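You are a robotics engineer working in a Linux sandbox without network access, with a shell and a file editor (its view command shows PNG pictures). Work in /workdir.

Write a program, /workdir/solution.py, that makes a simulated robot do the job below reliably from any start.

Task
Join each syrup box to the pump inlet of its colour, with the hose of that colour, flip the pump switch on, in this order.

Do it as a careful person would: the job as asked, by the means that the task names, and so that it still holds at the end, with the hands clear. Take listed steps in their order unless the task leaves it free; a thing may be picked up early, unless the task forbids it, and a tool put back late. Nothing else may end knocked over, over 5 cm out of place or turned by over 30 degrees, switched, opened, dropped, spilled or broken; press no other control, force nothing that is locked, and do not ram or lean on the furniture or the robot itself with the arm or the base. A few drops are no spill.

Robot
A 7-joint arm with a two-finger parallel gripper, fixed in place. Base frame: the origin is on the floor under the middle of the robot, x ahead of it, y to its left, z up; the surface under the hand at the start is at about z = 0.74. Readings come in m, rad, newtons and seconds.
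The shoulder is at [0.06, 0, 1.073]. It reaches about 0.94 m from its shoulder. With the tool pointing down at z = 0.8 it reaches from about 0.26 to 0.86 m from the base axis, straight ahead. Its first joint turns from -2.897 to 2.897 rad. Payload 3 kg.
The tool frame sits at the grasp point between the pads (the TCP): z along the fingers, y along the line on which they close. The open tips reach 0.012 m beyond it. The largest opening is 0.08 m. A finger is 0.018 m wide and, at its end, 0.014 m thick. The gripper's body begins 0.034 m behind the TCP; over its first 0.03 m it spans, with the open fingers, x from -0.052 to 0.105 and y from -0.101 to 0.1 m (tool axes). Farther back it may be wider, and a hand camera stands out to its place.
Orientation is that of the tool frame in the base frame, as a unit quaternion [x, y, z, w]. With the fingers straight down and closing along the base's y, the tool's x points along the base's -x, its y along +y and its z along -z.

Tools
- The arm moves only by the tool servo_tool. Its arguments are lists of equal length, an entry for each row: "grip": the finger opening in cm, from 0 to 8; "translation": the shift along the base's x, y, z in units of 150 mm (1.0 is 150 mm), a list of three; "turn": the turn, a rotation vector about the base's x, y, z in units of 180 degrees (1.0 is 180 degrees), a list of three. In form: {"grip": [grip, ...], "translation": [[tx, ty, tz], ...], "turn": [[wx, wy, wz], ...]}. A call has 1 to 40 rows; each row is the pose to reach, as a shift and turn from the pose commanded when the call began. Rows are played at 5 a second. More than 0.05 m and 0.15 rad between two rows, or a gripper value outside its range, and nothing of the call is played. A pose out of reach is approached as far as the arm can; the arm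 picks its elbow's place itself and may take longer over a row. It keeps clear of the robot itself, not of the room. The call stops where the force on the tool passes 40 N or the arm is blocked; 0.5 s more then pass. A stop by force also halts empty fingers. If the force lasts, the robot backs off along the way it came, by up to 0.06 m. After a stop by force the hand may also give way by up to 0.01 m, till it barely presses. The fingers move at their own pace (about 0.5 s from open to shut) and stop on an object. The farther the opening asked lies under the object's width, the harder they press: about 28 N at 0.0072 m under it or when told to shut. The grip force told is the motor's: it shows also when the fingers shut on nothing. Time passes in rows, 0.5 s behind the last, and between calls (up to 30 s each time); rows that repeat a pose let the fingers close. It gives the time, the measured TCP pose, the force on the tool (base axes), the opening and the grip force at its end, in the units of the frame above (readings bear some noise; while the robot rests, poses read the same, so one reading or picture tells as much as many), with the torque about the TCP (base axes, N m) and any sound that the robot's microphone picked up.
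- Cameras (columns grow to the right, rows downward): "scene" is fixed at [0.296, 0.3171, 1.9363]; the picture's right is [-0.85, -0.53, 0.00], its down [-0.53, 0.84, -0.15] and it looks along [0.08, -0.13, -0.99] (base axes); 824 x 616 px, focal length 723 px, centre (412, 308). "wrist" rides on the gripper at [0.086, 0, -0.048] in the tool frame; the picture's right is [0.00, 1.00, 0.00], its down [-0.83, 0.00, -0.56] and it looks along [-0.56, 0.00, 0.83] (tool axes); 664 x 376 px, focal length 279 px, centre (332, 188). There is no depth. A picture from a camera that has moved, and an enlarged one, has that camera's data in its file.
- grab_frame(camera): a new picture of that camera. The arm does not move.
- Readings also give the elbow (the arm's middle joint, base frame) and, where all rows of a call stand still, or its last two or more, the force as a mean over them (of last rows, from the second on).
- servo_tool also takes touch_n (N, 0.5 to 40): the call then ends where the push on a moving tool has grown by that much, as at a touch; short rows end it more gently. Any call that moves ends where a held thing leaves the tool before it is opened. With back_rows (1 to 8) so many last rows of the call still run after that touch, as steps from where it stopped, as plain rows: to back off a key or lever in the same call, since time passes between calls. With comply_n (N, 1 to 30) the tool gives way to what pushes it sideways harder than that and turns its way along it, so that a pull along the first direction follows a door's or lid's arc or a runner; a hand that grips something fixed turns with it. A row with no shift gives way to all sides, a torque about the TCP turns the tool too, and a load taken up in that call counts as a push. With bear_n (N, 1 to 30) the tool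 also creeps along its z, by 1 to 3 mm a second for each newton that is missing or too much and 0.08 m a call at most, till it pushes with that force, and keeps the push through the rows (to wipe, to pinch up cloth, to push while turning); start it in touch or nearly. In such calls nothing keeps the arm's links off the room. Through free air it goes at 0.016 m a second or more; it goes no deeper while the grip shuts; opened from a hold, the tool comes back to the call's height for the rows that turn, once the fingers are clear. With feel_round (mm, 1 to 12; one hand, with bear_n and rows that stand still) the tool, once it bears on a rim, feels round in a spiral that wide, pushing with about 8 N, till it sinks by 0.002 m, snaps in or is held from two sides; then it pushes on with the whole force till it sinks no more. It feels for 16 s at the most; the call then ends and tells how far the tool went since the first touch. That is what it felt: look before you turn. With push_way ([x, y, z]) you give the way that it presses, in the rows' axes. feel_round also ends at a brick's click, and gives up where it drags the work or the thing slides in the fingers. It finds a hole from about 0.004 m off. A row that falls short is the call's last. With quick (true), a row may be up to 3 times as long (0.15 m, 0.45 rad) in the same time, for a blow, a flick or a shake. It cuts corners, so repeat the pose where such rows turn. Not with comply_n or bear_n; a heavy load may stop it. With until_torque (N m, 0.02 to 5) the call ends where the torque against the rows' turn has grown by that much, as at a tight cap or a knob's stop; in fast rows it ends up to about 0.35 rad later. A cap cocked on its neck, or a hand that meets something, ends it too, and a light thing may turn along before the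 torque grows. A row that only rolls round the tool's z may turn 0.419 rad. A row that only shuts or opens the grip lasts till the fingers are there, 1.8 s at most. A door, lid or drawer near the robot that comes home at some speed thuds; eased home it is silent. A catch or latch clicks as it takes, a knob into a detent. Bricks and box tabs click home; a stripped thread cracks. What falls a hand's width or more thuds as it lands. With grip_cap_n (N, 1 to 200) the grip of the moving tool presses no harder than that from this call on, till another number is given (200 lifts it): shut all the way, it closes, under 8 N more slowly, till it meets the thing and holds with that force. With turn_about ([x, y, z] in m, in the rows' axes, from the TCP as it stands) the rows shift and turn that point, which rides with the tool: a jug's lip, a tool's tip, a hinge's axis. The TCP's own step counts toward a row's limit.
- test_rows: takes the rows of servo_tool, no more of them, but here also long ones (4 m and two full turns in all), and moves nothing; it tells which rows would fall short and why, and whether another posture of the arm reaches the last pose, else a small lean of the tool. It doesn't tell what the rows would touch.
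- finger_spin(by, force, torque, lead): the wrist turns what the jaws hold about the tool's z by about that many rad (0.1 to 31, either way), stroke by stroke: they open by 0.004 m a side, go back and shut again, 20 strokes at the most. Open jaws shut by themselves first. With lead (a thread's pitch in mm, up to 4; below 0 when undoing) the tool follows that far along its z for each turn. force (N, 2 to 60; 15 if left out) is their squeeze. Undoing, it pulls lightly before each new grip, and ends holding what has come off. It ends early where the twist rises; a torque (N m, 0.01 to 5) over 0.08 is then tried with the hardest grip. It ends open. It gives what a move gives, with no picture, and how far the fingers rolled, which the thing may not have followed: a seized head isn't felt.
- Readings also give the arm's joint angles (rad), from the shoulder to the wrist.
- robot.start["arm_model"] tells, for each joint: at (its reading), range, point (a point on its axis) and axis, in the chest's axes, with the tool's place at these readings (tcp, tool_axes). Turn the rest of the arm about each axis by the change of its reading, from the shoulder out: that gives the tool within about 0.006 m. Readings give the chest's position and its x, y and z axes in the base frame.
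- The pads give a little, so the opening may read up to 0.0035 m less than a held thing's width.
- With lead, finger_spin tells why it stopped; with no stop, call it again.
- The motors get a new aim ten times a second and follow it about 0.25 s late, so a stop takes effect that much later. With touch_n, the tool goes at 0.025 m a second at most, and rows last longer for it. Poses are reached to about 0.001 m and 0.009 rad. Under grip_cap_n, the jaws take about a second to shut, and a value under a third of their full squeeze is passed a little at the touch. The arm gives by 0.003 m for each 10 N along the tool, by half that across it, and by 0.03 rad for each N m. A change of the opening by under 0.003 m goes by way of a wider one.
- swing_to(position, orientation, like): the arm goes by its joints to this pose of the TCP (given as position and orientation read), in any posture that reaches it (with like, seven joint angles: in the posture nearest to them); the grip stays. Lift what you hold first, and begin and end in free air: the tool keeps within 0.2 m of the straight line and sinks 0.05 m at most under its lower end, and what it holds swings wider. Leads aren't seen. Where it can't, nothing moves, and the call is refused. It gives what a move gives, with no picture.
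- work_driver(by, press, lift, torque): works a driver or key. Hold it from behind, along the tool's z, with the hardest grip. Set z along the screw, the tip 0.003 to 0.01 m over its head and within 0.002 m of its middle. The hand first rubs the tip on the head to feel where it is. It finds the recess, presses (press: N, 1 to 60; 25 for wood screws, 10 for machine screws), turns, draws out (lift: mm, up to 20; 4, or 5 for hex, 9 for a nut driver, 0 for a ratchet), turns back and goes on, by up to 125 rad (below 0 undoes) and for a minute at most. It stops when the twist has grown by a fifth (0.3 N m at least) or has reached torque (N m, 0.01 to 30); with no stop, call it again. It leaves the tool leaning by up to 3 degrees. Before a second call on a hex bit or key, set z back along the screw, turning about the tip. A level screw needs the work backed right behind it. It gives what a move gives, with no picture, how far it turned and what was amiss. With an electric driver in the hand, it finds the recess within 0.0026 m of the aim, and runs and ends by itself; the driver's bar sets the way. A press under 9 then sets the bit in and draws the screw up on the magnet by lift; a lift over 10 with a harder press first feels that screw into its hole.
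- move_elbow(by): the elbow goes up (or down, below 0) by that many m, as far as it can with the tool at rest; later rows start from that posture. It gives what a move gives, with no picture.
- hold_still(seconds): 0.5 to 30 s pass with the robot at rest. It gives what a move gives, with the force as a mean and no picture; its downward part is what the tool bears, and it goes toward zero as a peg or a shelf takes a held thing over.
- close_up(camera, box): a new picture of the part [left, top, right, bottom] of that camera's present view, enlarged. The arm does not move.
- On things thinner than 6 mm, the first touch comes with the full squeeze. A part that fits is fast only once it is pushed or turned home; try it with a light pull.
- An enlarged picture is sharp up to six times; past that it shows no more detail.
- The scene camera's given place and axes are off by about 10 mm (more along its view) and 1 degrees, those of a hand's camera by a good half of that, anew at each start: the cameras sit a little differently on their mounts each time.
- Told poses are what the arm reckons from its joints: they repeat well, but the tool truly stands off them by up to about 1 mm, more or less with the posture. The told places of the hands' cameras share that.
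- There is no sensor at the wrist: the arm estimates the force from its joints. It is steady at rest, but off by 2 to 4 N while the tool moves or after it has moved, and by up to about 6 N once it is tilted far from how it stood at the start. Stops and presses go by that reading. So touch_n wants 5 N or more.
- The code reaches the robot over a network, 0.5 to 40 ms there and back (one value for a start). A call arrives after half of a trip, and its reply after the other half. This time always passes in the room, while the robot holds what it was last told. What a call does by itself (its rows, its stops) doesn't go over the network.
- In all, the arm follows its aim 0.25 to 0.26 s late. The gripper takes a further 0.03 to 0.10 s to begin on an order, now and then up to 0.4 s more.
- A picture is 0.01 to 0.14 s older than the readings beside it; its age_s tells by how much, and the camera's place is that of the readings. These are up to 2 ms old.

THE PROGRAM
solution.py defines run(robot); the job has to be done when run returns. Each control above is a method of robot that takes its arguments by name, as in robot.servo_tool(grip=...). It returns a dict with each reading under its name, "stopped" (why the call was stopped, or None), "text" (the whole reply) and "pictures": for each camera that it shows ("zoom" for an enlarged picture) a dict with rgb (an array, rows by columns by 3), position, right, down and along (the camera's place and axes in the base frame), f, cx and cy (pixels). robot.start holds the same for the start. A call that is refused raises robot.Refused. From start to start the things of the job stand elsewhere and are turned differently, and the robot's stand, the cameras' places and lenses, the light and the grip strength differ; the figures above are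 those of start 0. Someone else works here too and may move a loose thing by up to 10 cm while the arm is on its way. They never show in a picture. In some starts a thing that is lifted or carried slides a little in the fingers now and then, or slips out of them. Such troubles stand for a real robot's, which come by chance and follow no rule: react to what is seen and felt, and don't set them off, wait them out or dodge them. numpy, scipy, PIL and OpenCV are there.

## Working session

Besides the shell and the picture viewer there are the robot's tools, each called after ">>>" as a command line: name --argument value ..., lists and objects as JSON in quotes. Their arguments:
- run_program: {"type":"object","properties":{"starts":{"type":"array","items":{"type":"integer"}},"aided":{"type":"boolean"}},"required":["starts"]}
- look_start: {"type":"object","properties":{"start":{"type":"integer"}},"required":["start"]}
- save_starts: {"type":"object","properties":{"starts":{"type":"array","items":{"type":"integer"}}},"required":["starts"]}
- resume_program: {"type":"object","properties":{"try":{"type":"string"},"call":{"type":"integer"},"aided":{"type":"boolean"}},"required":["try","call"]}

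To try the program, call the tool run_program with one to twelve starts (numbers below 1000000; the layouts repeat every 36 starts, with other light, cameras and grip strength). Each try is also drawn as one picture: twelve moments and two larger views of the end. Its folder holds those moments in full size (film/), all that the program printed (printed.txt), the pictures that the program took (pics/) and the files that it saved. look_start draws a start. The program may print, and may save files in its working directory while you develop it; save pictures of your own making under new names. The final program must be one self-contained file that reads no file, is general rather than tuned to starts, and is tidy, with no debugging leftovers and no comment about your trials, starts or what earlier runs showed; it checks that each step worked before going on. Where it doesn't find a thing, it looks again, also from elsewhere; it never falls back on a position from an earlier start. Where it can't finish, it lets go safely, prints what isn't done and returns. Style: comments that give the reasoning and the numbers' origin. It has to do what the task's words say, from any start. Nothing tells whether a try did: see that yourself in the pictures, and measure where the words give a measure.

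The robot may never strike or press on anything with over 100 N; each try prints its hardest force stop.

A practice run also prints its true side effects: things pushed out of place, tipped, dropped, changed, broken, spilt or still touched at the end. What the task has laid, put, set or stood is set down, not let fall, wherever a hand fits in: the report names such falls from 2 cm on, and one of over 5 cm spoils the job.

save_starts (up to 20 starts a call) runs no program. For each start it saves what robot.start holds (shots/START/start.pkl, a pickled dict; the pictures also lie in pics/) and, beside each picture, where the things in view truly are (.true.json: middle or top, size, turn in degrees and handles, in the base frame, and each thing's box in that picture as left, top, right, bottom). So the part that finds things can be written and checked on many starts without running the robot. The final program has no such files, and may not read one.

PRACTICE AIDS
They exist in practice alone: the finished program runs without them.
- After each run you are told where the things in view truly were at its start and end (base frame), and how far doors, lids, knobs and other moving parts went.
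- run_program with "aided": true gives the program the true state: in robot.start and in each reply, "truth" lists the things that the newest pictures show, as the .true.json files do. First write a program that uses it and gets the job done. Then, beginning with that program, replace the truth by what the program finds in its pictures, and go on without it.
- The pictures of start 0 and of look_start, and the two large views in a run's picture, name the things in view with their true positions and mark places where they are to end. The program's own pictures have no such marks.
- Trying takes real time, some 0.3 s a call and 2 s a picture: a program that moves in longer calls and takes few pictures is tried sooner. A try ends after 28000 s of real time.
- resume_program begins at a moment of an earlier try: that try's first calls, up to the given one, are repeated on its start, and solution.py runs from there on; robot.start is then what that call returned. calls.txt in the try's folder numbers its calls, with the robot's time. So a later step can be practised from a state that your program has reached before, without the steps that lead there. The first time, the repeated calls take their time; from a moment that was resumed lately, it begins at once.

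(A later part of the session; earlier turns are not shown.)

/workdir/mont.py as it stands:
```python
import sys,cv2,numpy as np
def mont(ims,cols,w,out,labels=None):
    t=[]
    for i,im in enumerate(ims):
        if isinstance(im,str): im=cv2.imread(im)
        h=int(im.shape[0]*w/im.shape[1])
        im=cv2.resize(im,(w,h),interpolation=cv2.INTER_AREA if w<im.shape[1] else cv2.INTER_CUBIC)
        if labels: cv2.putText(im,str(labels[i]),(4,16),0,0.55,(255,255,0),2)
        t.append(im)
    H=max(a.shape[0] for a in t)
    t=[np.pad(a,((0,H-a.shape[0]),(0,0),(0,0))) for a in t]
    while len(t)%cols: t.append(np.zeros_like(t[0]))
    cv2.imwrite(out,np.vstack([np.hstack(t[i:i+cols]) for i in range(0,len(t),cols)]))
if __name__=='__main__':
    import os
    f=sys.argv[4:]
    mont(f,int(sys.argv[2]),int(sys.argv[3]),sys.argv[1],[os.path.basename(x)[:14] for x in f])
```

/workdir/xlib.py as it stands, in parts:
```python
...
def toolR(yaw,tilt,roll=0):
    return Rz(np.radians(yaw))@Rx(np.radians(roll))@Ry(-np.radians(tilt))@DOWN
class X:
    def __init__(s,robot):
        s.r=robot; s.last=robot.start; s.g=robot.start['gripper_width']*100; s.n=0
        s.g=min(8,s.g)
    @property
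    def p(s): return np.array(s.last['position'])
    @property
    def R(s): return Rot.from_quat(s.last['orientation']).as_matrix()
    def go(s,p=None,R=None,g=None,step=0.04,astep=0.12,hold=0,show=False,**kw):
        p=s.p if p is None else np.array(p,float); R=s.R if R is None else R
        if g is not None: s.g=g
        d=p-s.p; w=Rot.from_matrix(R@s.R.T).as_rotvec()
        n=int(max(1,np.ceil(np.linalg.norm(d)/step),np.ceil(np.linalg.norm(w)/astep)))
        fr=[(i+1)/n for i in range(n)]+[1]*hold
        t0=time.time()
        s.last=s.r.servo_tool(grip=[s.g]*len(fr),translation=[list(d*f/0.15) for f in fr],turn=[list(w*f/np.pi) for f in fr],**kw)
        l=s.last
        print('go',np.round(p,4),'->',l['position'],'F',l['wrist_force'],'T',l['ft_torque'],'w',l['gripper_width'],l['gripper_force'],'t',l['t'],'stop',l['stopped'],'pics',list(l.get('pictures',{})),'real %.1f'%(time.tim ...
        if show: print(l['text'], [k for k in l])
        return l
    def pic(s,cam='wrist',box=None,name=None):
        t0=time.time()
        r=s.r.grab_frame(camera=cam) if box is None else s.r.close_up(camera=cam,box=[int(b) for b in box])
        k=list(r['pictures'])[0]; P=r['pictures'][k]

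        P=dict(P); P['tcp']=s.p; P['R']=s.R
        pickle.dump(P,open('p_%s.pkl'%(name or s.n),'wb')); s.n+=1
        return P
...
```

>>> run_program --starts '[0]'

```text
start 0: the program ran to its end; ended at 32 s after 29 calls; force stops 0; side effects: none; picture: runs/006_start0/film.png
truly, at the start (base frame, m): brown hose middle [0.321, 0.387, 0.744]; brown hose plug middle [0.315, 0.565, 0.748], turned 3.0 degrees; brown hose plug middle [0.335, 0.21, 0.748], turned -177.0 degrees; orange hose middle [0.447, -0.117, 0.744]; orange hose plug middle [0.45, 0.062, 0.748], turned 0.0 degrees; orange hose plug middle [0.452, -0.294, 0.748], turned -180.0 degrees; red hose middle [0.448, 0.296, 0.751]; red hose plug middle [0.413, 0.471, 0.749], turned 15.0 degrees; red hose plug middle [0.49, 0.123, 0.748], turned -170.0 degrees; green hose middle [0.331, -0.053, 0.744]; green hose plug middle [0.342, 0.125, 0.748], turned -2.0 degrees; green hose plug middle [0.328, -0.231, 0.748], turned 178.0 degrees; blue hose middle [0.444, 0.422, 0.744]; blue hose plug middle [0.436, 0.6, 0.748], turned 4.0 degrees; blue hose plug middle [0.459, 0.245, 0.748], turned -176.0 degrees; yellow hose middle [0.41, -0.13, 0.744]
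truly, at the end (base frame, m): brown hose middle [0.321, 0.387, 0.744]; brown hose plug middle [0.315, 0.565, 0.748], turned 3.0 degrees; brown hose plug middle [0.335, 0.21, 0.748], turned -177.0 degrees; orange hose middle [0.447, -0.117, 0.744]; orange hose plug middle [0.45, 0.062, 0.748], turned 0.0 degrees; orange hose plug middle [0.452, -0.294, 0.748], turned -180.0 degrees; red hose middle [0.448, 0.296, 0.751]; red hose plug middle [0.413, 0.471, 0.749], turned 15.0 degrees; red hose plug middle [0.49, 0.123, 0.748], turned -170.0 degrees; green hose middle [0.363, -0.027, 0.756]; green hose plug middle [0.507, 0.05, 0.785], turned -89.0 degrees; green hose plug middle [0.285, -0.178, 0.748], turned 163.0 degrees; blue hose middle [0.444, 0.422, 0.744]; blue hose plug middle [0.436, 0.6, 0.748], turned 4.0 degrees; blue hose plug middle [0.459, 0.245, 0.748], turned -176.0 degrees; yellow hose middle [0.41, -0.13, 0.744]
orque: [0.0, 0.27, 0.24]
gripper_width: 0.015
gripper_force: 27.8
joint angles: [0.761, 0.435, -0.443, 2.391, 2.429, 0.038, -2.04]
elbow: [0.2303, 0.1132, 1.3281]
joints allow a turn about the tool's z of: [4.538, -2.793]
the tool went since the first touch: [0.0089, -0.0021, -0.0009]
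chest position: [0.0001, -0.0001, 1.0731]
chest axes: [[1.0, 0.0, 0.0001], [0.0, 1.0, 0.0], [-0.0001, 0.0, 1.0]]
stopped in row 5: it sank and bears again, or is held from two sides; the commanded pose is now the measured one ['stopped', 'text', 't', 'position', 'orientation', 'wrist_force', 'mean force', 'ft_torque', 'gripper_width', 'gripper_force', 'joint angles', 'elbow', "joints allow a turn about the tool's z of", 'the tool went since the first touch', 'chest position', 'chest axes', 'stopped in row 5', 'pictures']
go [0.4943 0.0501 0.7967] -> [0.4943, 0.0501, 0.7967] F [0.0, -0.7, -0.6] T [0.0, 0.26, 0.25] w 0.015 27.9 t 24.3 stop None pics [] real 1.3
go [0.4903 0.0501 0.7967] -> [0.4942, 0.05, 0.7965] F [-0.3, -0.4, -0.4] T [0.06, 0.29, 0.29] w 0.015 28.1 t 26.1 stop stopped in row 6: the force on the tool changed by as much as was asked; the commanded pose now lies on the row's line, as far along as the tool got pics [] real 1.9
t: 26.1
position: [0.4942, 0.05, 0.7965]
orientation: [-0.003, 0.978, -0.003, 0.207]
wrist_force: [-0.3, -0.4, -0.4]
ft_torque: [0.06, 0.29, 0.29]
gripper_width: 0.015
gripper_force: 28.1
joint angles: [0.78, 0.438, -0.463, 2.395, 2.443, 0.049, -2.053]
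elbow: [0.2292, 0.1149, 1.328]
joints allow a turn about the tool's z of: [4.538, -2.793]
chest position: [0.0001, -0.0001, 1.0731]
chest axes: [[1.0, 0.0, 0.0], [0.0, 1.0, 0.0], [0.0, 0.0, 1.0]]
stopped in row 6: the force on the tool changed by as much as was asked; the commanded pose now lies on the row's line, as far along as the tool got ['stopped', 'text', 't', 'position', 'orientation', 'wrist_force', 'ft_torque', 'gripper_width', 'gripper_force', 'joint angles', 'elbow', "joints allow a turn about the tool's z of", 'chest position', 'chest axes', 'stopped in row 6', 'pictures']
go [0.4942 0.05   0.7965] -> [0.4942, 0.05, 0.7965] F [0.8, -1.2, 0.5] T [0.13, 0.38, 0.22] w 0.0239 0.1 t 27.3 stop None pics [] real 1.0
go [0.4742 0.05   0.8365] -> [0.4742, 0.0498, 0.8369] F [1.8, -0.5, -0.6] T [0.09, 0.34, 0.06] w 0.0239 0.1 t 28.8 stop None pics [] real 0.7
go [0.42 0.   1.  ] -> [0.4191, 0.0, 1.0002] F [-0.1, -1.5, 0.7] T [0.04, -0.12, 0.05] w 0.0239 0.0 t 32.0 stop None pics [] real 1.4
```

```bash
cd /workdir; grep -E "^go|sound|stopped in|heard|click" runs/006_start0/printed.txt | cut -c1-260; python3 mont.py tmp/a.png 3 664 $(ls runs/006_start0/pics/*.png | tail -n +3)
```

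```text
go [0.3415 0.111  0.8355] -> [0.3414, 0.1111, 0.8357] F [1.5, -0.8, 1.3] T [-0.04, 0.06, 0.28] w 0.0304 0.1 t 3.6 stop None pics [] real 1.6
go [0.3415 0.111  0.7755] -> [0.3414, 0.1112, 0.7751] F [1.5, -0.3, 0.4] T [-0.04, 0.28, 0.19] w 0.0304 0.0 t 5.3 stop None pics [] real 0.8
go [0.3415 0.111  0.7455] -> [0.3421, 0.1111, 0.755] F [-0.6, -0.5, 3.2] T [0.19, -0.02, -0.09] w 0.0301 0.1 t 8.3 stop stopped in row 12: the force on the tool changed by as much as was asked; the commanded pose now lies on the row's line, as far along as the
stopped in row 12: the force on the tool changed by as much as was asked; the commanded pose now lies on the row's line, as far along as the tool got ['stopped', 'text', 't', 'position', 'orientation', 'wrist_force', 'ft_torque', 'gripper_width', 'gripper_forc
go [0.3421 0.1111 0.756 ] -> [0.3419, 0.1109, 0.7559] F [1.0, -0.8, 0.2] T [0.15, 0.03, -0.09] w 0.0304 0.1 t 9.4 stop None pics [] real 0.6
go [0.3419 0.1109 0.7559] -> [0.3419, 0.1109, 0.7558] F [0.8, -1.0, 0.1] T [0.17, 0.03, -0.08] w 0.015 28.3 t 10.4 stop None pics [] real 0.9
go [0.3419 0.1109 0.8159] -> [0.3413, 0.1104, 0.8156] F [1.4, -1.7, 0.4] T [0.24, 0.17, 0.07] w 0.015 28.5 t 11.8 stop None pics [] real 1.6
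go [0.449 0.052 0.82 ] -> [0.4495, 0.0527, 0.8206] F [1.2, -0.6, 0.0] T [0.04, 0.28, 0.12] w 0.015 28.0 t 14.9 stop None pics [] real 3.9
go [0.474  0.052  0.7979] -> [0.4738, 0.0518, 0.7974] F [1.4, -1.0, 0.6] T [-0.03, 0.47, 0.3] w 0.015 28.1 t 16.3 stop None pics [] real 1.7
go [0.509  0.052  0.7979] -> [0.485, 0.0523, 0.7976] F [0.3, 0.0, 0.2] T [0.03, 0.33, 0.06] w 0.015 28.2 t 18.6 stop stopped in row 8: the force on the tool changed by as much as was asked; the commanded pose now lies on the row's line, as far along as the too
stopped in row 8: the force on the tool changed by as much as was asked; the commanded pose now lies on the row's line, as far along as the tool got ['stopped', 'text', 't', 'position', 'orientation', 'wrist_force', 'ft_torque', 'gripper_width', 'gripper_force
go [0.485  0.0523 0.7976] -> [0.4943, 0.0501, 0.7967] F [-0.6, -1.4, 0.0] T [0.0, 0.27, 0.24] w 0.015 27.8 t 23.0 stop stopped in row 5: it sank and bears again, or is held from two sides; the commanded pose is now the measured one pics [] real 6.4
stopped in row 5: it sank and bears again, or is held from two sides; the commanded pose is now the measured one ['stopped', 'text', 't', 'position', 'orientation', 'wrist_force', 'mean force', 'ft_torque', 'gripper_width', 'gripper_force', 'joint angles', 'el
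go [0.4943 0.0501 0.7967] -> [0.4943, 0.0501, 0.7967] F [0.0, -0.7, -0.6] T [0.0, 0.26, 0.25] w 0.015 27.9 t 24.3 stop None pics [] real 1.3
go [0.4903 0.0501 0.7967] -> [0.4942, 0.05, 0.7965] F [-0.3, -0.4, -0.4] T [0.06, 0.29, 0.29] w 0.015 28.1 t 26.1 stop stopped in row 6: the force on the tool changed by as much as was asked; the commanded pose now lies on the row's line, as far along as the t
stopped in row 6: the force on the tool changed by as much as was asked; the commanded pose now lies on the row's line, as far along as the tool got ['stopped', 'text', 't', 'position', 'orientation', 'wrist_force', 'ft_torque', 'gripper_width', 'gripper_force
go [0.4942 0.05   0.7965] -> [0.4942, 0.05, 0.7965] F [0.8, -1.2, 0.5] T [0.13, 0.38, 0.22] w 0.0239 0.1 t 27.3 stop None pics [] real 1.0
go [0.4742 0.05   0.8365] -> [0.4742, 0.0498, 0.8369] F [1.8, -0.5, -0.6] T [0.09, 0.34, 0.06] w 0.0239 0.1 t 28.8 stop None pics [] real 0.7
go [0.42 0.   1.  ] -> [0.4191, 0.0, 1.0002] F [-0.1, -1.5, 0.7] T [0.04, -0.12, 0.05] w 0.0239 0.0 t 32.0 stop None pics [] real 1.4
```

View /workdir/tmp/a.png

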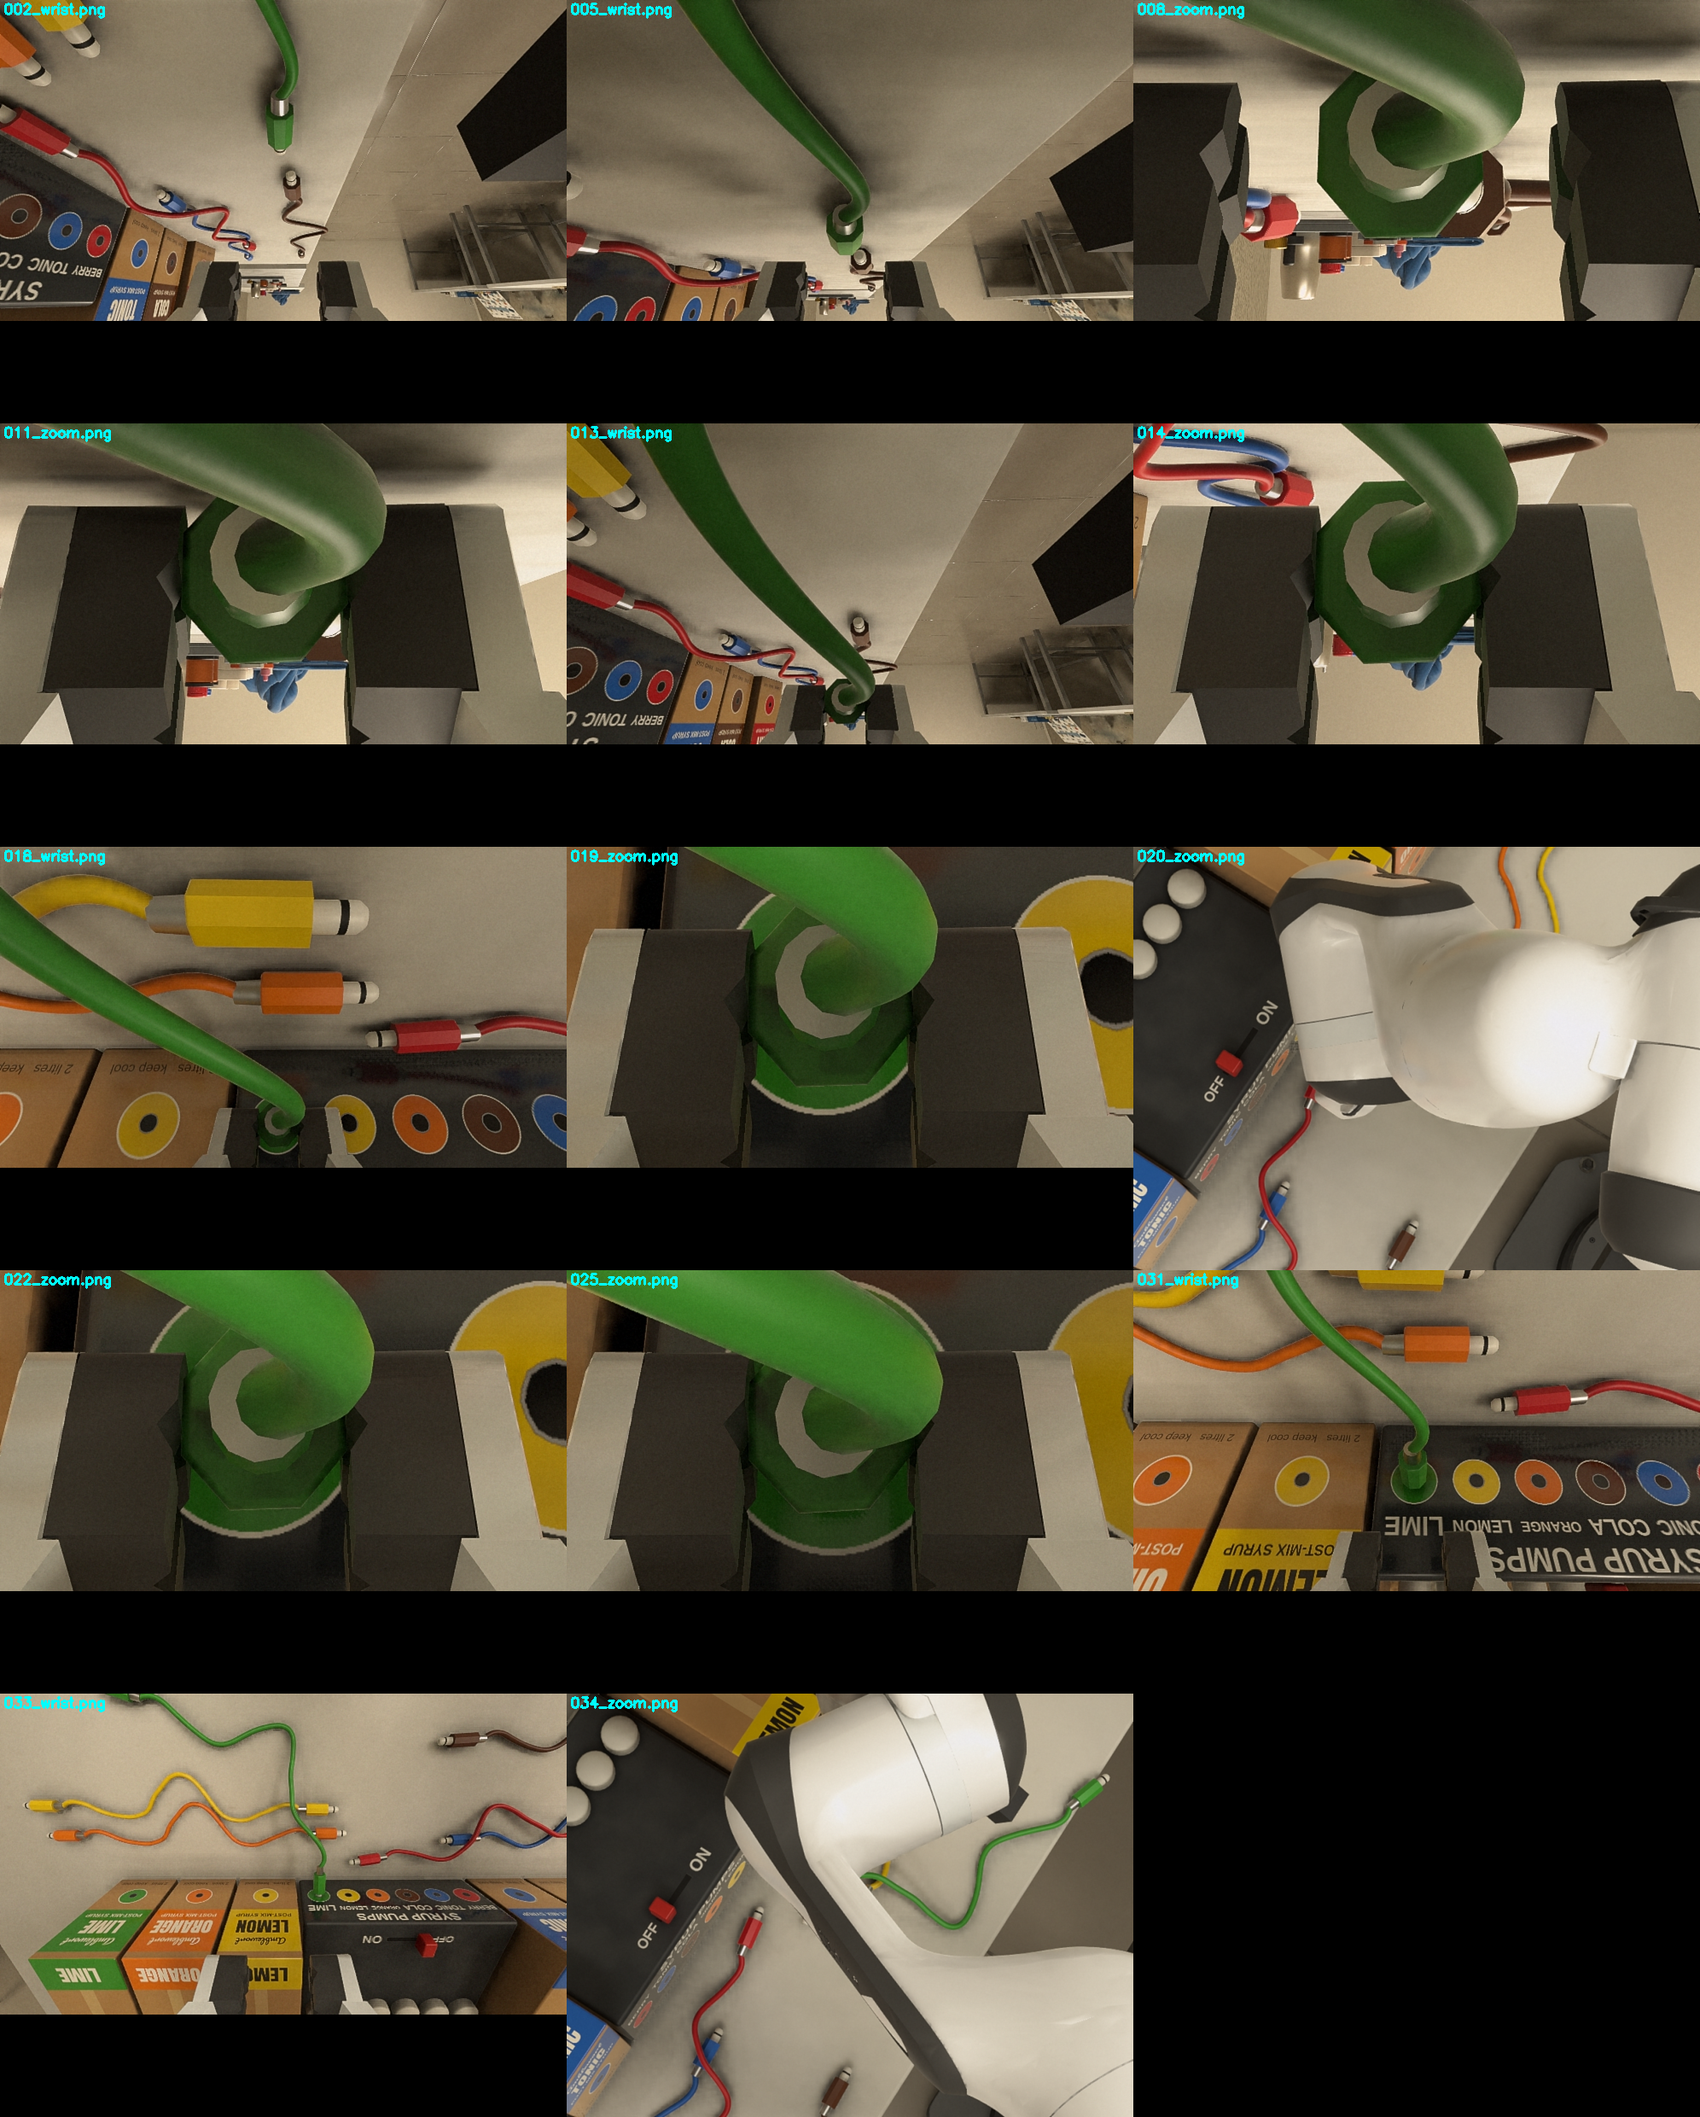

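```bash
cd /workdir; cat runs/006_start0/calls.txt | tr '\n' ';'; python3 - <<'E'
s=open('xlib.py').read()
s=s.replace("""'stop',l['stopped'],'pics',list(l.get('pictures',{})),'real %.1f'%(time.time()-t0))""","""'stop',(l['stopped'] or '')[:70],{k:l[k] for k in l if k not in STD and not k.startswith('stopped')})""")
s=s.replace("class X:","STD=['stopped', 'text', 't', 'position', 'orientation', 'wrist_force', 'ft_torque', 'gripper_width', 'gripper_force', 'joint angles', 'elbow', \"joints allow a turn about the tool's z of\", 'chest position', 'chest axes', 'pictures','mean force']\nclass X:")
s=s.replace("    def pic(s,","""    def rel(s,d,n=1,hold=0,**kw):
        fr=[(i+1)/n for i in range(n)]+[1]*hold
        s.last=l=s.r.servo_tool(grip=[s.g]*len(fr),translation=[list(np.array(d)*f/0.15) for f in fr],turn=[[0,0,0]]*len(fr),**kw)
        print('rel',d,'->',l['position'],'F',l['wrist_force'],'T',l['ft_torque'],'w',l['gripper_width'],'t',l['t'],(l['stopped'] or '')[:70],{k:l[k] for k in l if k not in STD and not k.startswith('stopped')})
        return l
    def pic(s,""")
open('xlib.py','w').write(s)
E
cat > e4.py <<'E'
def run(robot):
    x=X(robot); x.g=0
    for i in range(10):
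        l=x.rel([0.001,0,0],hold=2)
        if l['wrist_force'][0]<-30: break
    x.pic(box=[249,282,415,376])
    x.go(hold=2)
    x.go(g=2.4)
    x.go(x.p+[-0.02,0,0.04],step=0.01)
    x.pic(box=[249,182,415,276])
    x.go([0.42,0.05,0.86],toolR(0,25))
    for a in (25,30,20):
        x.go([0.45,-0.024,0.797],toolR(0,a),g=1.5,hold=2)
        x.go([0.53,-0.024,0.797],toolR(0,a),step=0.002,touch_n=6)
        x.rel([0.002,0,0],hold=2)
        print(np.degrees(np.arcsin(x.R[0,2])))
    x.go([0.44,-0.024,0.85],toolR(0,25))
    x.go([0.44,0.18,0.85],toolR(0,25))
    for a in (25,):
        x.go([0.47,0.2,0.797],toolR(0,a),g=1.5,hold=2)
        x.go([0.53,0.2,0.797],toolR(0,a),step=0.002,touch_n=6)
        x.rel([0.002,0,0],hold=2)
    x.go([0.44,0.18,0.85],toolR(0,25))
    for a in (30,35,40):
        x.go([0.42,0.15,0.79],toolR(0,a),g=1.5,hold=2)
        x.go([0.42,0.15,0.74],toolR(0,a),step=0.002,touch_n=6)
        x.rel([0,0,-0.002],hold=2)
        print(np.degrees(np.arcsin(x.R[0,2])))
    x.go([0.44,0.18,0.85],toolR(0,25))
E
cat xlib.py e4.py > solution.py
```

```text
1 3.6 s servo_tool;2 3.6 s grab_frame;3 5.3 s servo_tool;4 5.3 s grab_frame;5 8.3 s servo_tool;6 9.4 s servo_tool;7 9.5 s close_up;8 10.4 s servo_tool;9 10.4 s close_up;10 11.8 s servo_tool;11 11.8 s grab_frame;12 11.8 s close_up;13 14.9 s servo_tool;14 16.3 s servo_tool;15 16.3 s grab_frame;16 16.3 s close_up;17 16.4 s close_up;18 18.6 s servo_tool;19 18.6 s close_up;20 23.0 s servo_tool;21 23.0 s close_up;22 24.3 s servo_tool;23 26.1 s servo_tool;24 27.3 s servo_tool;25 28.8 s servo_tool;26 28.9 s grab_frame;27 32.0 s servo_tool;28 32.0 s grab_frame;29 32.0 s close_up;
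```

>>> resume_program --try "runs/006_start0" --call 22

```text
start 0: the program crashed; ended at 42 s after 18 calls; force stops 0; side effects: none; picture: runs/007_start0/film.png
truly, at the start (base frame, m): brown hose middle [0.321, 0.387, 0.744]; brown hose plug middle [0.315, 0.565, 0.748], turned 3.0 degrees; brown hose plug middle [0.335, 0.21, 0.748], turned -177.0 degrees; orange hose middle [0.447, -0.117, 0.744]; orange hose plug middle [0.45, 0.062, 0.748], turned 0.0 degrees; orange hose plug middle [0.452, -0.294, 0.748], turned -180.0 degrees; red hose middle [0.448, 0.296, 0.751]; red hose plug middle [0.413, 0.471, 0.749], turned 15.0 degrees; red hose plug middle [0.49, 0.123, 0.748], turned -170.0 degrees; green hose middle [0.331, -0.053, 0.744]; green hose plug middle [0.342, 0.125, 0.748], turned -2.0 degrees; green hose plug middle [0.328, -0.231, 0.748], turned 178.0 degrees; blue hose middle [0.444, 0.422, 0.744]; blue hose plug middle [0.436, 0.6, 0.748], turned 4.0 degrees; blue hose plug middle [0.459, 0.245, 0.748], turned -176.0 degrees; yellow hose middle [0.41, -0.13, 0.744]
truly, at the end (base frame, m): brown hose middle [0.321, 0.387, 0.744]; brown hose plug middle [0.315, 0.565, 0.748], turned 3.0 degrees; brown hose plug middle [0.335, 0.21, 0.748], turned -177.0 degrees; orange hose middle [0.447, -0.117, 0.744]; orange hose plug middle [0.45, 0.062, 0.748], turned 0.0 degrees; orange hose plug middle [0.452, -0.294, 0.748], turned -180.0 degrees; red hose middle [0.448, 0.296, 0.751]; red hose plug middle [0.413, 0.471, 0.749], turned 15.0 degrees; red hose plug middle [0.49, 0.123, 0.748], turned -170.0 degrees; green hose middle [0.366, -0.027, 0.757]; green hose plug middle [0.511, 0.05, 0.785], turned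 -89.0 degrees; green hose plug middle [0.284, -0.177, 0.748], turned 161.0 degrees; blue hose middle [0.444, 0.422, 0.744]; blue hose plug middle [0.436, 0.6, 0.748], turned 4.0 degrees; blue hose plug middle [0.459, 0.245, 0.748], turned -176.0 degrees; yellow hose middle [0.41, -0.13, 0.744]
  {}
rel [0.001, 0, 0] -> [0.4943, 0.0502, 0.7968] F [-6.6, -0.2, -0.1] T [0.06, 0.33, 0.3] w 0.015 t 26.6  {}
rel [0.001, 0, 0] -> [0.4944, 0.0501, 0.7969] F [-10.6, 1.6, 0.7] T [0.08, 0.37, 0.32] w 0.015 t 27.7  {}
rel [0.001, 0, 0] -> [0.4944, 0.0501, 0.7969] F [-12.6, 1.2, 0.9] T [0.06, 0.4, 0.28] w 0.015 t 28.8  {}
rel [0.001, 0, 0] -> [0.4945, 0.05, 0.7969] F [-13.6, 2.6, 0.9] T [0.07, 0.46, 0.33] w 0.015 t 30.0  {}
rel [0.001, 0, 0] -> [0.4945, 0.05, 0.7969] F [-15.5, 1.4, 0.5] T [0.13, 0.49, 0.32] w 0.015 t 31.1  {}
rel [0.001, 0, 0] -> [0.4948, 0.0499, 0.7968] F [-18.8, 1.4, 0.7] T [0.14, 0.46, 0.32] w 0.015 t 32.2  {}
rel [0.001, 0, 0] -> [0.4954, 0.0497, 0.7963] F [-19.9, 1.0, 0.5] T [0.14, 0.49, 0.27] w 0.015 t 33.4  {}
rel [0.001, 0, 0] -> [0.4959, 0.0496, 0.796] F [-20.0, 1.1, 0.8] T [0.12, 0.5, 0.29] w 0.015 t 34.5  {}
rel [0.001, 0, 0] -> [0.4979, 0.05, 0.796] F [-18.2, 1.0, -1.0] T [0.11, 0.48, 0.26] w 0.015 t 35.6  {}
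go [0.4979 0.05   0.796 ] -> [0.4981, 0.05, 0.796] F [-17.9, 1.2, -0.7] T [0.12, 0.46, 0.27] w 0.015 28.2 t 36.8 stop  {}
go [0.4981 0.05   0.796 ] -> [0.4981, 0.05, 0.7959] F [0.9, -1.2, 1.0] T [0.12, 0.42, 0.22] w 0.0239 0.1 t 38.1 stop  {}
go [0.4781 0.05   0.8359] -> [0.4843, 0.0503, 0.8371] F [1.0, -0.8, 0.0] T [0.09, 0.21, 0.12] w 0.0239 0.0 t 39.7 stop  {}
go [0.42 0.05 0.86] -> [0.4206, 0.05, 0.8589] F [2.2, -1.5, -0.2] T [0.24, 0.31, 0.11] w 0.0239 0.0 t 40.8 stop  {}
go [ 0.45  -0.024  0.797] -> [0.4493, -0.0243, 0.7976] F [2.7, 0.6, 0.8] T [0.16, 0.56, 0.08] w 0.015 0.1 t 42.3 stop  {}
Traceback (most recent call last):
  File "solution.py", line 68, in run
    x.go([0.53,-0.024,0.797],toolR(0,a),step=0.002,touch_n=6)
    ~~~~^^^^^^^^^^^^^^^^^^^^^^^^^^^^^^^^^^^^^^^^^^^^^^^^^^^^^
  File "solution.py", line 25, in go
    s.last=s.r.servo_tool(grip=[s.g]*len(fr),translation=[list(d*f/0.15) for f in fr],turn=[list(w*f/np.pi) for f in fr],**kw)
           ~~~~~~~~~~~~~~^^^^^^^^^^^^^^^^^^^^^^^^^^^^^^^^^^^^^^^^^^^^^^^^^^^^^^^^^^^^^^^^^^^^^^^^^^^^^^^^^^^^^^^^^^^^^^^^^^^^^
Refused: grip must be a list of 1 to 40 entries
```

```bash
cd /workdir; head -3 runs/007_start0/printed.txt; ls runs/007_start0/pics; python3 mont.py tmp/a.png 2 664 $(ls runs/007_start0/pics/*zoom.png | tail -n 2)
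```

```text
rel [0.001, 0, 0] -> [0.4943, 0.0502, 0.7968] F [-4.4, 0.1, -0.3] T [0.04, 0.26, 0.3] w 0.015 t 25.4  {}
rel [0.001, 0, 0] -> [0.4943, 0.0502, 0.7968] F [-6.6, -0.2, -0.1] T [0.06, 0.33, 0.3] w 0.015 t 26.6  {}
rel [0.001, 0, 0] -> [0.4944, 0.0501, 0.7969] F [-10.6, 1.6, 0.7] T [0.08, 0.37, 0.32] w 0.015 t 27.7  {}
040_zoom.json
040_zoom.png
045_zoom.json
045_zoom.png
```

View /workdir/tmp/a.png

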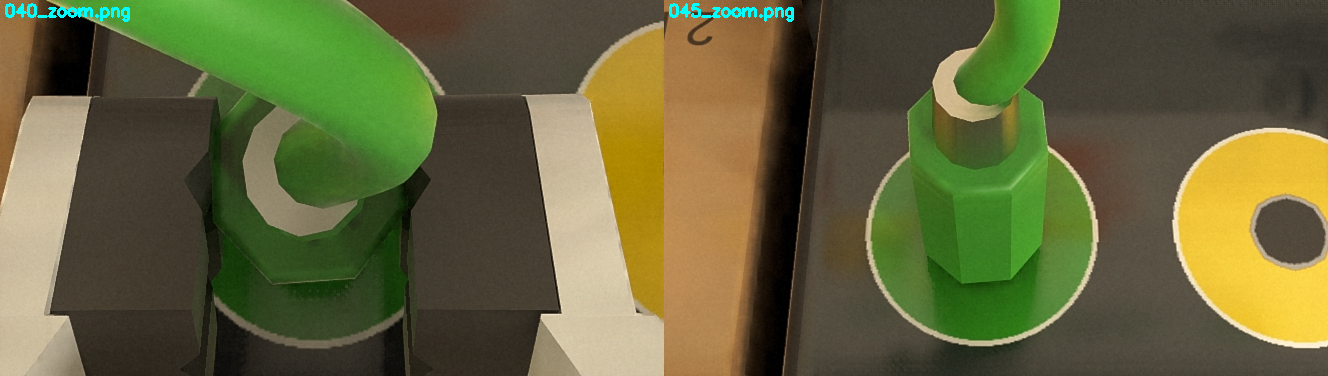

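```bash
cd /workdir; python3 - <<'E'
s=open('xlib.py').read()
s=s.replace("s.g=min(8,s.g)","s.g=min(8,s.g); s.cp=s.p; s.cR=s.R")
s=s.replace("p=s.p if p is None else np.array(p,float); R=s.R if R is None else R","p=s.cp if p is None else np.array(p,float); R=s.cR if R is None else R")
s=s.replace("d=p-s.p; w=Rot.from_matrix(R@s.R.T).as_rotvec()","d=p-s.cp; w=Rot.from_matrix(R@s.cR.T).as_rotvec()")
s=s.replace("        fr=[(i+1)/n for i in range(n)]+[1]*hold\n        t0","        n=min(n,40-hold); fr=[(i+1)/n for i in range(n)]+[1]*hold\n        t0")
s=s.replace("        l=s.last\n","        l=s.last\n        s.cp,s.cR=(s.p,s.R) if l['stopped'] else (p,R)\n")
s=s.replace("        print('rel'","        s.cp=s.p if l['stopped'] else s.cp+d\n        print('rel'")
open('xlib.py','w').write(s)
E
cat > e4.py <<'E'
def run(robot):
    x=X(robot); x.g=0
    for i in range(20):
        l=x.rel([0.001,0,0],hold=1)
        if l['wrist_force'][0]<-32: break
    print(np.degrees(np.arcsin(x.R[0,2])))
    x.go(x.p,hold=1)
    for i in range(14):
        l=x.rel([-0.001,0,0],hold=1)
    x.go(x.p+[-0.02,0,0.0],step=0.01)
    x.go([0.46,-0.024,0.797],toolR(0,25),hold=2)
    x.pic(box=[249,282,415,376])
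    x.go([0.53,-0.024,0.797],toolR(0,25),step=0.002,touch_n=6)
    x.go(hold=4,bear_n=15,feel_round=6,push_way=[1,0,0])
    for i in range(16):
        l=x.rel([0.001,0,0],hold=1)
        if l['wrist_force'][0]<-32: break
    x.go(x.p,hold=1)
    x.go(g=2.4)
    x.go(x.p+[-0.02,0,0.04],step=0.01)
    x.pic(box=[249,182,415,276])
    x.go([0.42,-0.11,0.86],toolR(0,25))
    for a in (25,30,20):
        x.go([0.47,-0.11,0.797],toolR(0,a),g=1.5,hold=2)
        x.go([0.53,-0.11,0.797],toolR(0,a),step=0.002,touch_n=6)
        x.rel([0.002,0,0],hold=2)
        print(np.degrees(np.arcsin(x.R[0,2])))
    x.go([0.44,-0.11,0.9],toolR(0,25))
    x.go([0.44,0.18,0.9],toolR(0,25))
    for a in (25,):
        x.go([0.47,0.2,0.797],toolR(0,a),g=1.5,hold=2)
        x.go([0.53,0.2,0.797],toolR(0,a),step=0.002,touch_n=6)
        x.rel([0.002,0,0],hold=2)
    x.go([0.44,0.18,0.85],toolR(0,25))
    for a in (30,35,40):
        x.go([0.42,0.15,0.79],toolR(0,a),g=1.5,hold=2)
        x.go([0.42,0.15,0.74],toolR(0,a),step=0.002,touch_n=6)
        x.rel([0,0,-0.002],hold=2)
        print(np.degrees(np.arcsin(x.R[0,2])))
    x.go([0.44,0.18,0.85],toolR(0,25))
E
cat xlib.py e4.py > solution.py
```

```text
(no output)
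```

>>> resume_program --try "runs/006_start0" --call 22

```text
start 0: the program ran to its end; ended at 139 s after 81 calls; force stops 0; side effects: none; picture: runs/008_start0/film.png
truly, at the start (base frame, m): brown hose middle [0.321, 0.387, 0.744]; brown hose plug middle [0.315, 0.565, 0.748], turned 3.0 degrees; brown hose plug middle [0.335, 0.21, 0.748], turned -177.0 degrees; orange hose middle [0.447, -0.117, 0.744]; orange hose plug middle [0.45, 0.062, 0.748], turned 0.0 degrees; orange hose plug middle [0.452, -0.294, 0.748], turned -180.0 degrees; red hose middle [0.448, 0.296, 0.751]; red hose plug middle [0.413, 0.471, 0.749], turned 15.0 degrees; red hose plug middle [0.49, 0.123, 0.748], turned -170.0 degrees; green hose middle [0.331, -0.053, 0.744]; green hose plug middle [0.342, 0.125, 0.748], turned -2.0 degrees; green hose plug middle [0.328, -0.231, 0.748], turned 178.0 degrees; blue hose middle [0.444, 0.422, 0.744]; blue hose plug middle [0.436, 0.6, 0.748], turned 4.0 degrees; blue hose plug middle [0.459, 0.245, 0.748], turned -176.0 degrees; yellow hose middle [0.41, -0.13, 0.744]
truly, at the end (base frame, m): brown hose middle [0.321, 0.387, 0.744]; brown hose plug middle [0.315, 0.565, 0.748], turned 3.0 degrees; orange hose middle [0.447, -0.117, 0.744]; orange hose plug middle [0.45, 0.062, 0.748], turned 0.0 degrees; orange hose plug middle [0.452, -0.294, 0.748], turned -180.0 degrees; red hose middle [0.448, 0.296, 0.751]; red hose plug middle [0.413, 0.471, 0.749], turned 15.0 degrees; red hose plug middle [0.49, 0.123, 0.748], turned -170.0 degrees; green hose middle [0.337, -0.028, 0.744]; green hose plug middle [0.512, -0.023, 0.784], turned -89.0 degrees; green hose plug middle [0.209, -0.032, 0.631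], turned 70.0 degrees; blue hose middle [0.444, 0.422, 0.744]; blue hose plug middle [0.436, 0.6, 0.748], turned 4.0 degrees; blue hose plug middle [0.459, 0.245, 0.748], turned -176.0 degrees; yellow hose middle [0.41, -0.13, 0.744]; yellow hose plug middle [0.416, 0.048, 0.748], turned -1.0 degrees
op  {}
go [ 0.53  -0.11   0.797] -> [0.4921, -0.1097, 0.7978] F [0.2, -0.9, -0.1] T [0.07, 0.15, 0.22] w 0.015 0.0 t 102.7 stop stopped in row 14: the force on the tool changed by as much as was ask {}
rel [0.002, 0, 0] -> [0.4924, -0.1097, 0.7976] F [-6.0, 0.0, -2.0] T [0.05, -0.12, 0.25] w 0.015 t 103.8  {}
20.14864445560423
go [ 0.44 -0.11  0.9 ] -> [0.4394, -0.1106, 0.9001] F [2.5, -0.7, -1.0] T [0.08, 0.44, 0.14] w 0.015 0.0 t 105.2 stop  {}
go [0.44 0.18 0.9 ] -> [0.4407, 0.1792, 0.8997] F [1.3, -0.4, 1.2] T [0.07, 0.37, 0.13] w 0.015 0.1 t 108.0 stop  {}
go [0.47  0.2   0.797] -> [0.4698, 0.1998, 0.797] F [1.7, -0.3, -1.3] T [0.1, 0.36, 0.15] w 0.015 0.1 t 110.3 stop  {}
go [0.53  0.2   0.797] -> [0.5116, 0.1999, 0.7968] F [-0.3, 0.3, 0.1] T [-0.09, 0.12, 0.07] w 0.015 0.1 t 115.6 stop stopped in row 24: the force on the tool changed by as much as was ask {}
rel [0.002, 0, 0] -> [0.5117, 0.2, 0.7968] F [-6.8, -0.2, 1.0] T [-0.08, 0.22, 0.15] w 0.0147 t 116.7  {}
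go [0.44 0.18 0.85] -> [0.4405, 0.1803, 0.8497] F [1.7, -0.8, -1.1] T [0.14, 0.22, 0.28] w 0.015 0.0 t 117.8 stop  {}
go [0.42 0.15 0.79] -> [0.4201, 0.1499, 0.7898] F [2.1, -0.6, 0.2] T [0.17, 0.35, 0.19] w 0.015 0.0 t 119.2 stop  {}
go [0.42 0.15 0.74] -> [0.42, 0.1498, 0.7551] F [1.7, 0.7, 0.8] T [-0.01, 0.38, 0.26] w 0.015 0.1 t 123.8 stop stopped in row 20: the force on the tool changed by as much as was ask {}
rel [0, 0, -0.002] -> [0.42, 0.1497, 0.755] F [2.4, 1.1, 7.3] T [0.03, 0.41, 0.24] w 0.015 t 124.9  {}
29.90699764598453
go [0.42 0.15 0.79] -> [0.4203, 0.1506, 0.7896] F [2.1, -1.1, -0.3] T [0.18, 0.34, 0.32] w 0.015 0.0 t 126.0 stop  {}
go [0.42 0.15 0.74] -> [0.4202, 0.1499, 0.7551] F [2.1, -0.2, 2.0] T [0.18, 0.56, 0.18] w 0.015 0.0 t 130.6 stop stopped in row 20: the force on the tool changed by as much as was ask {}
rel [0, 0, -0.002] -> [0.4203, 0.1499, 0.7551] F [3.3, 0.2, 7.9] T [0.17, 0.57, 0.19] w 0.015 t 131.7  {}
35.02239112316757
go [0.42 0.15 0.79] -> [0.4198, 0.1503, 0.7896] F [1.4, -0.6, -0.1] T [0.12, 0.23, 0.35] w 0.015 0.1 t 132.9 stop  {}
go [0.42 0.15 0.74] -> [0.4199, 0.1497, 0.7628] F [1.7, 0.2, 3.4] T [0.09, 0.75, 0.22] w 0.015 0.0 t 136.7 stop stopped in row 17: the force on the tool changed by as much as was ask {}
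rel [0, 0, -0.002] -> [0.4203, 0.1496, 0.7619] F [3.5, 1.1, 5.9] T [0.18, 0.97, 0.16] w 0.015 t 137.9  {}
39.00710009318752
go [0.44 0.18 0.85] -> [0.4403, 0.1805, 0.8499] F [1.5, -0.2, -0.9] T [0.15, 0.21, 0.12] w 0.015 0.0 t 139.0 stop  {}
```

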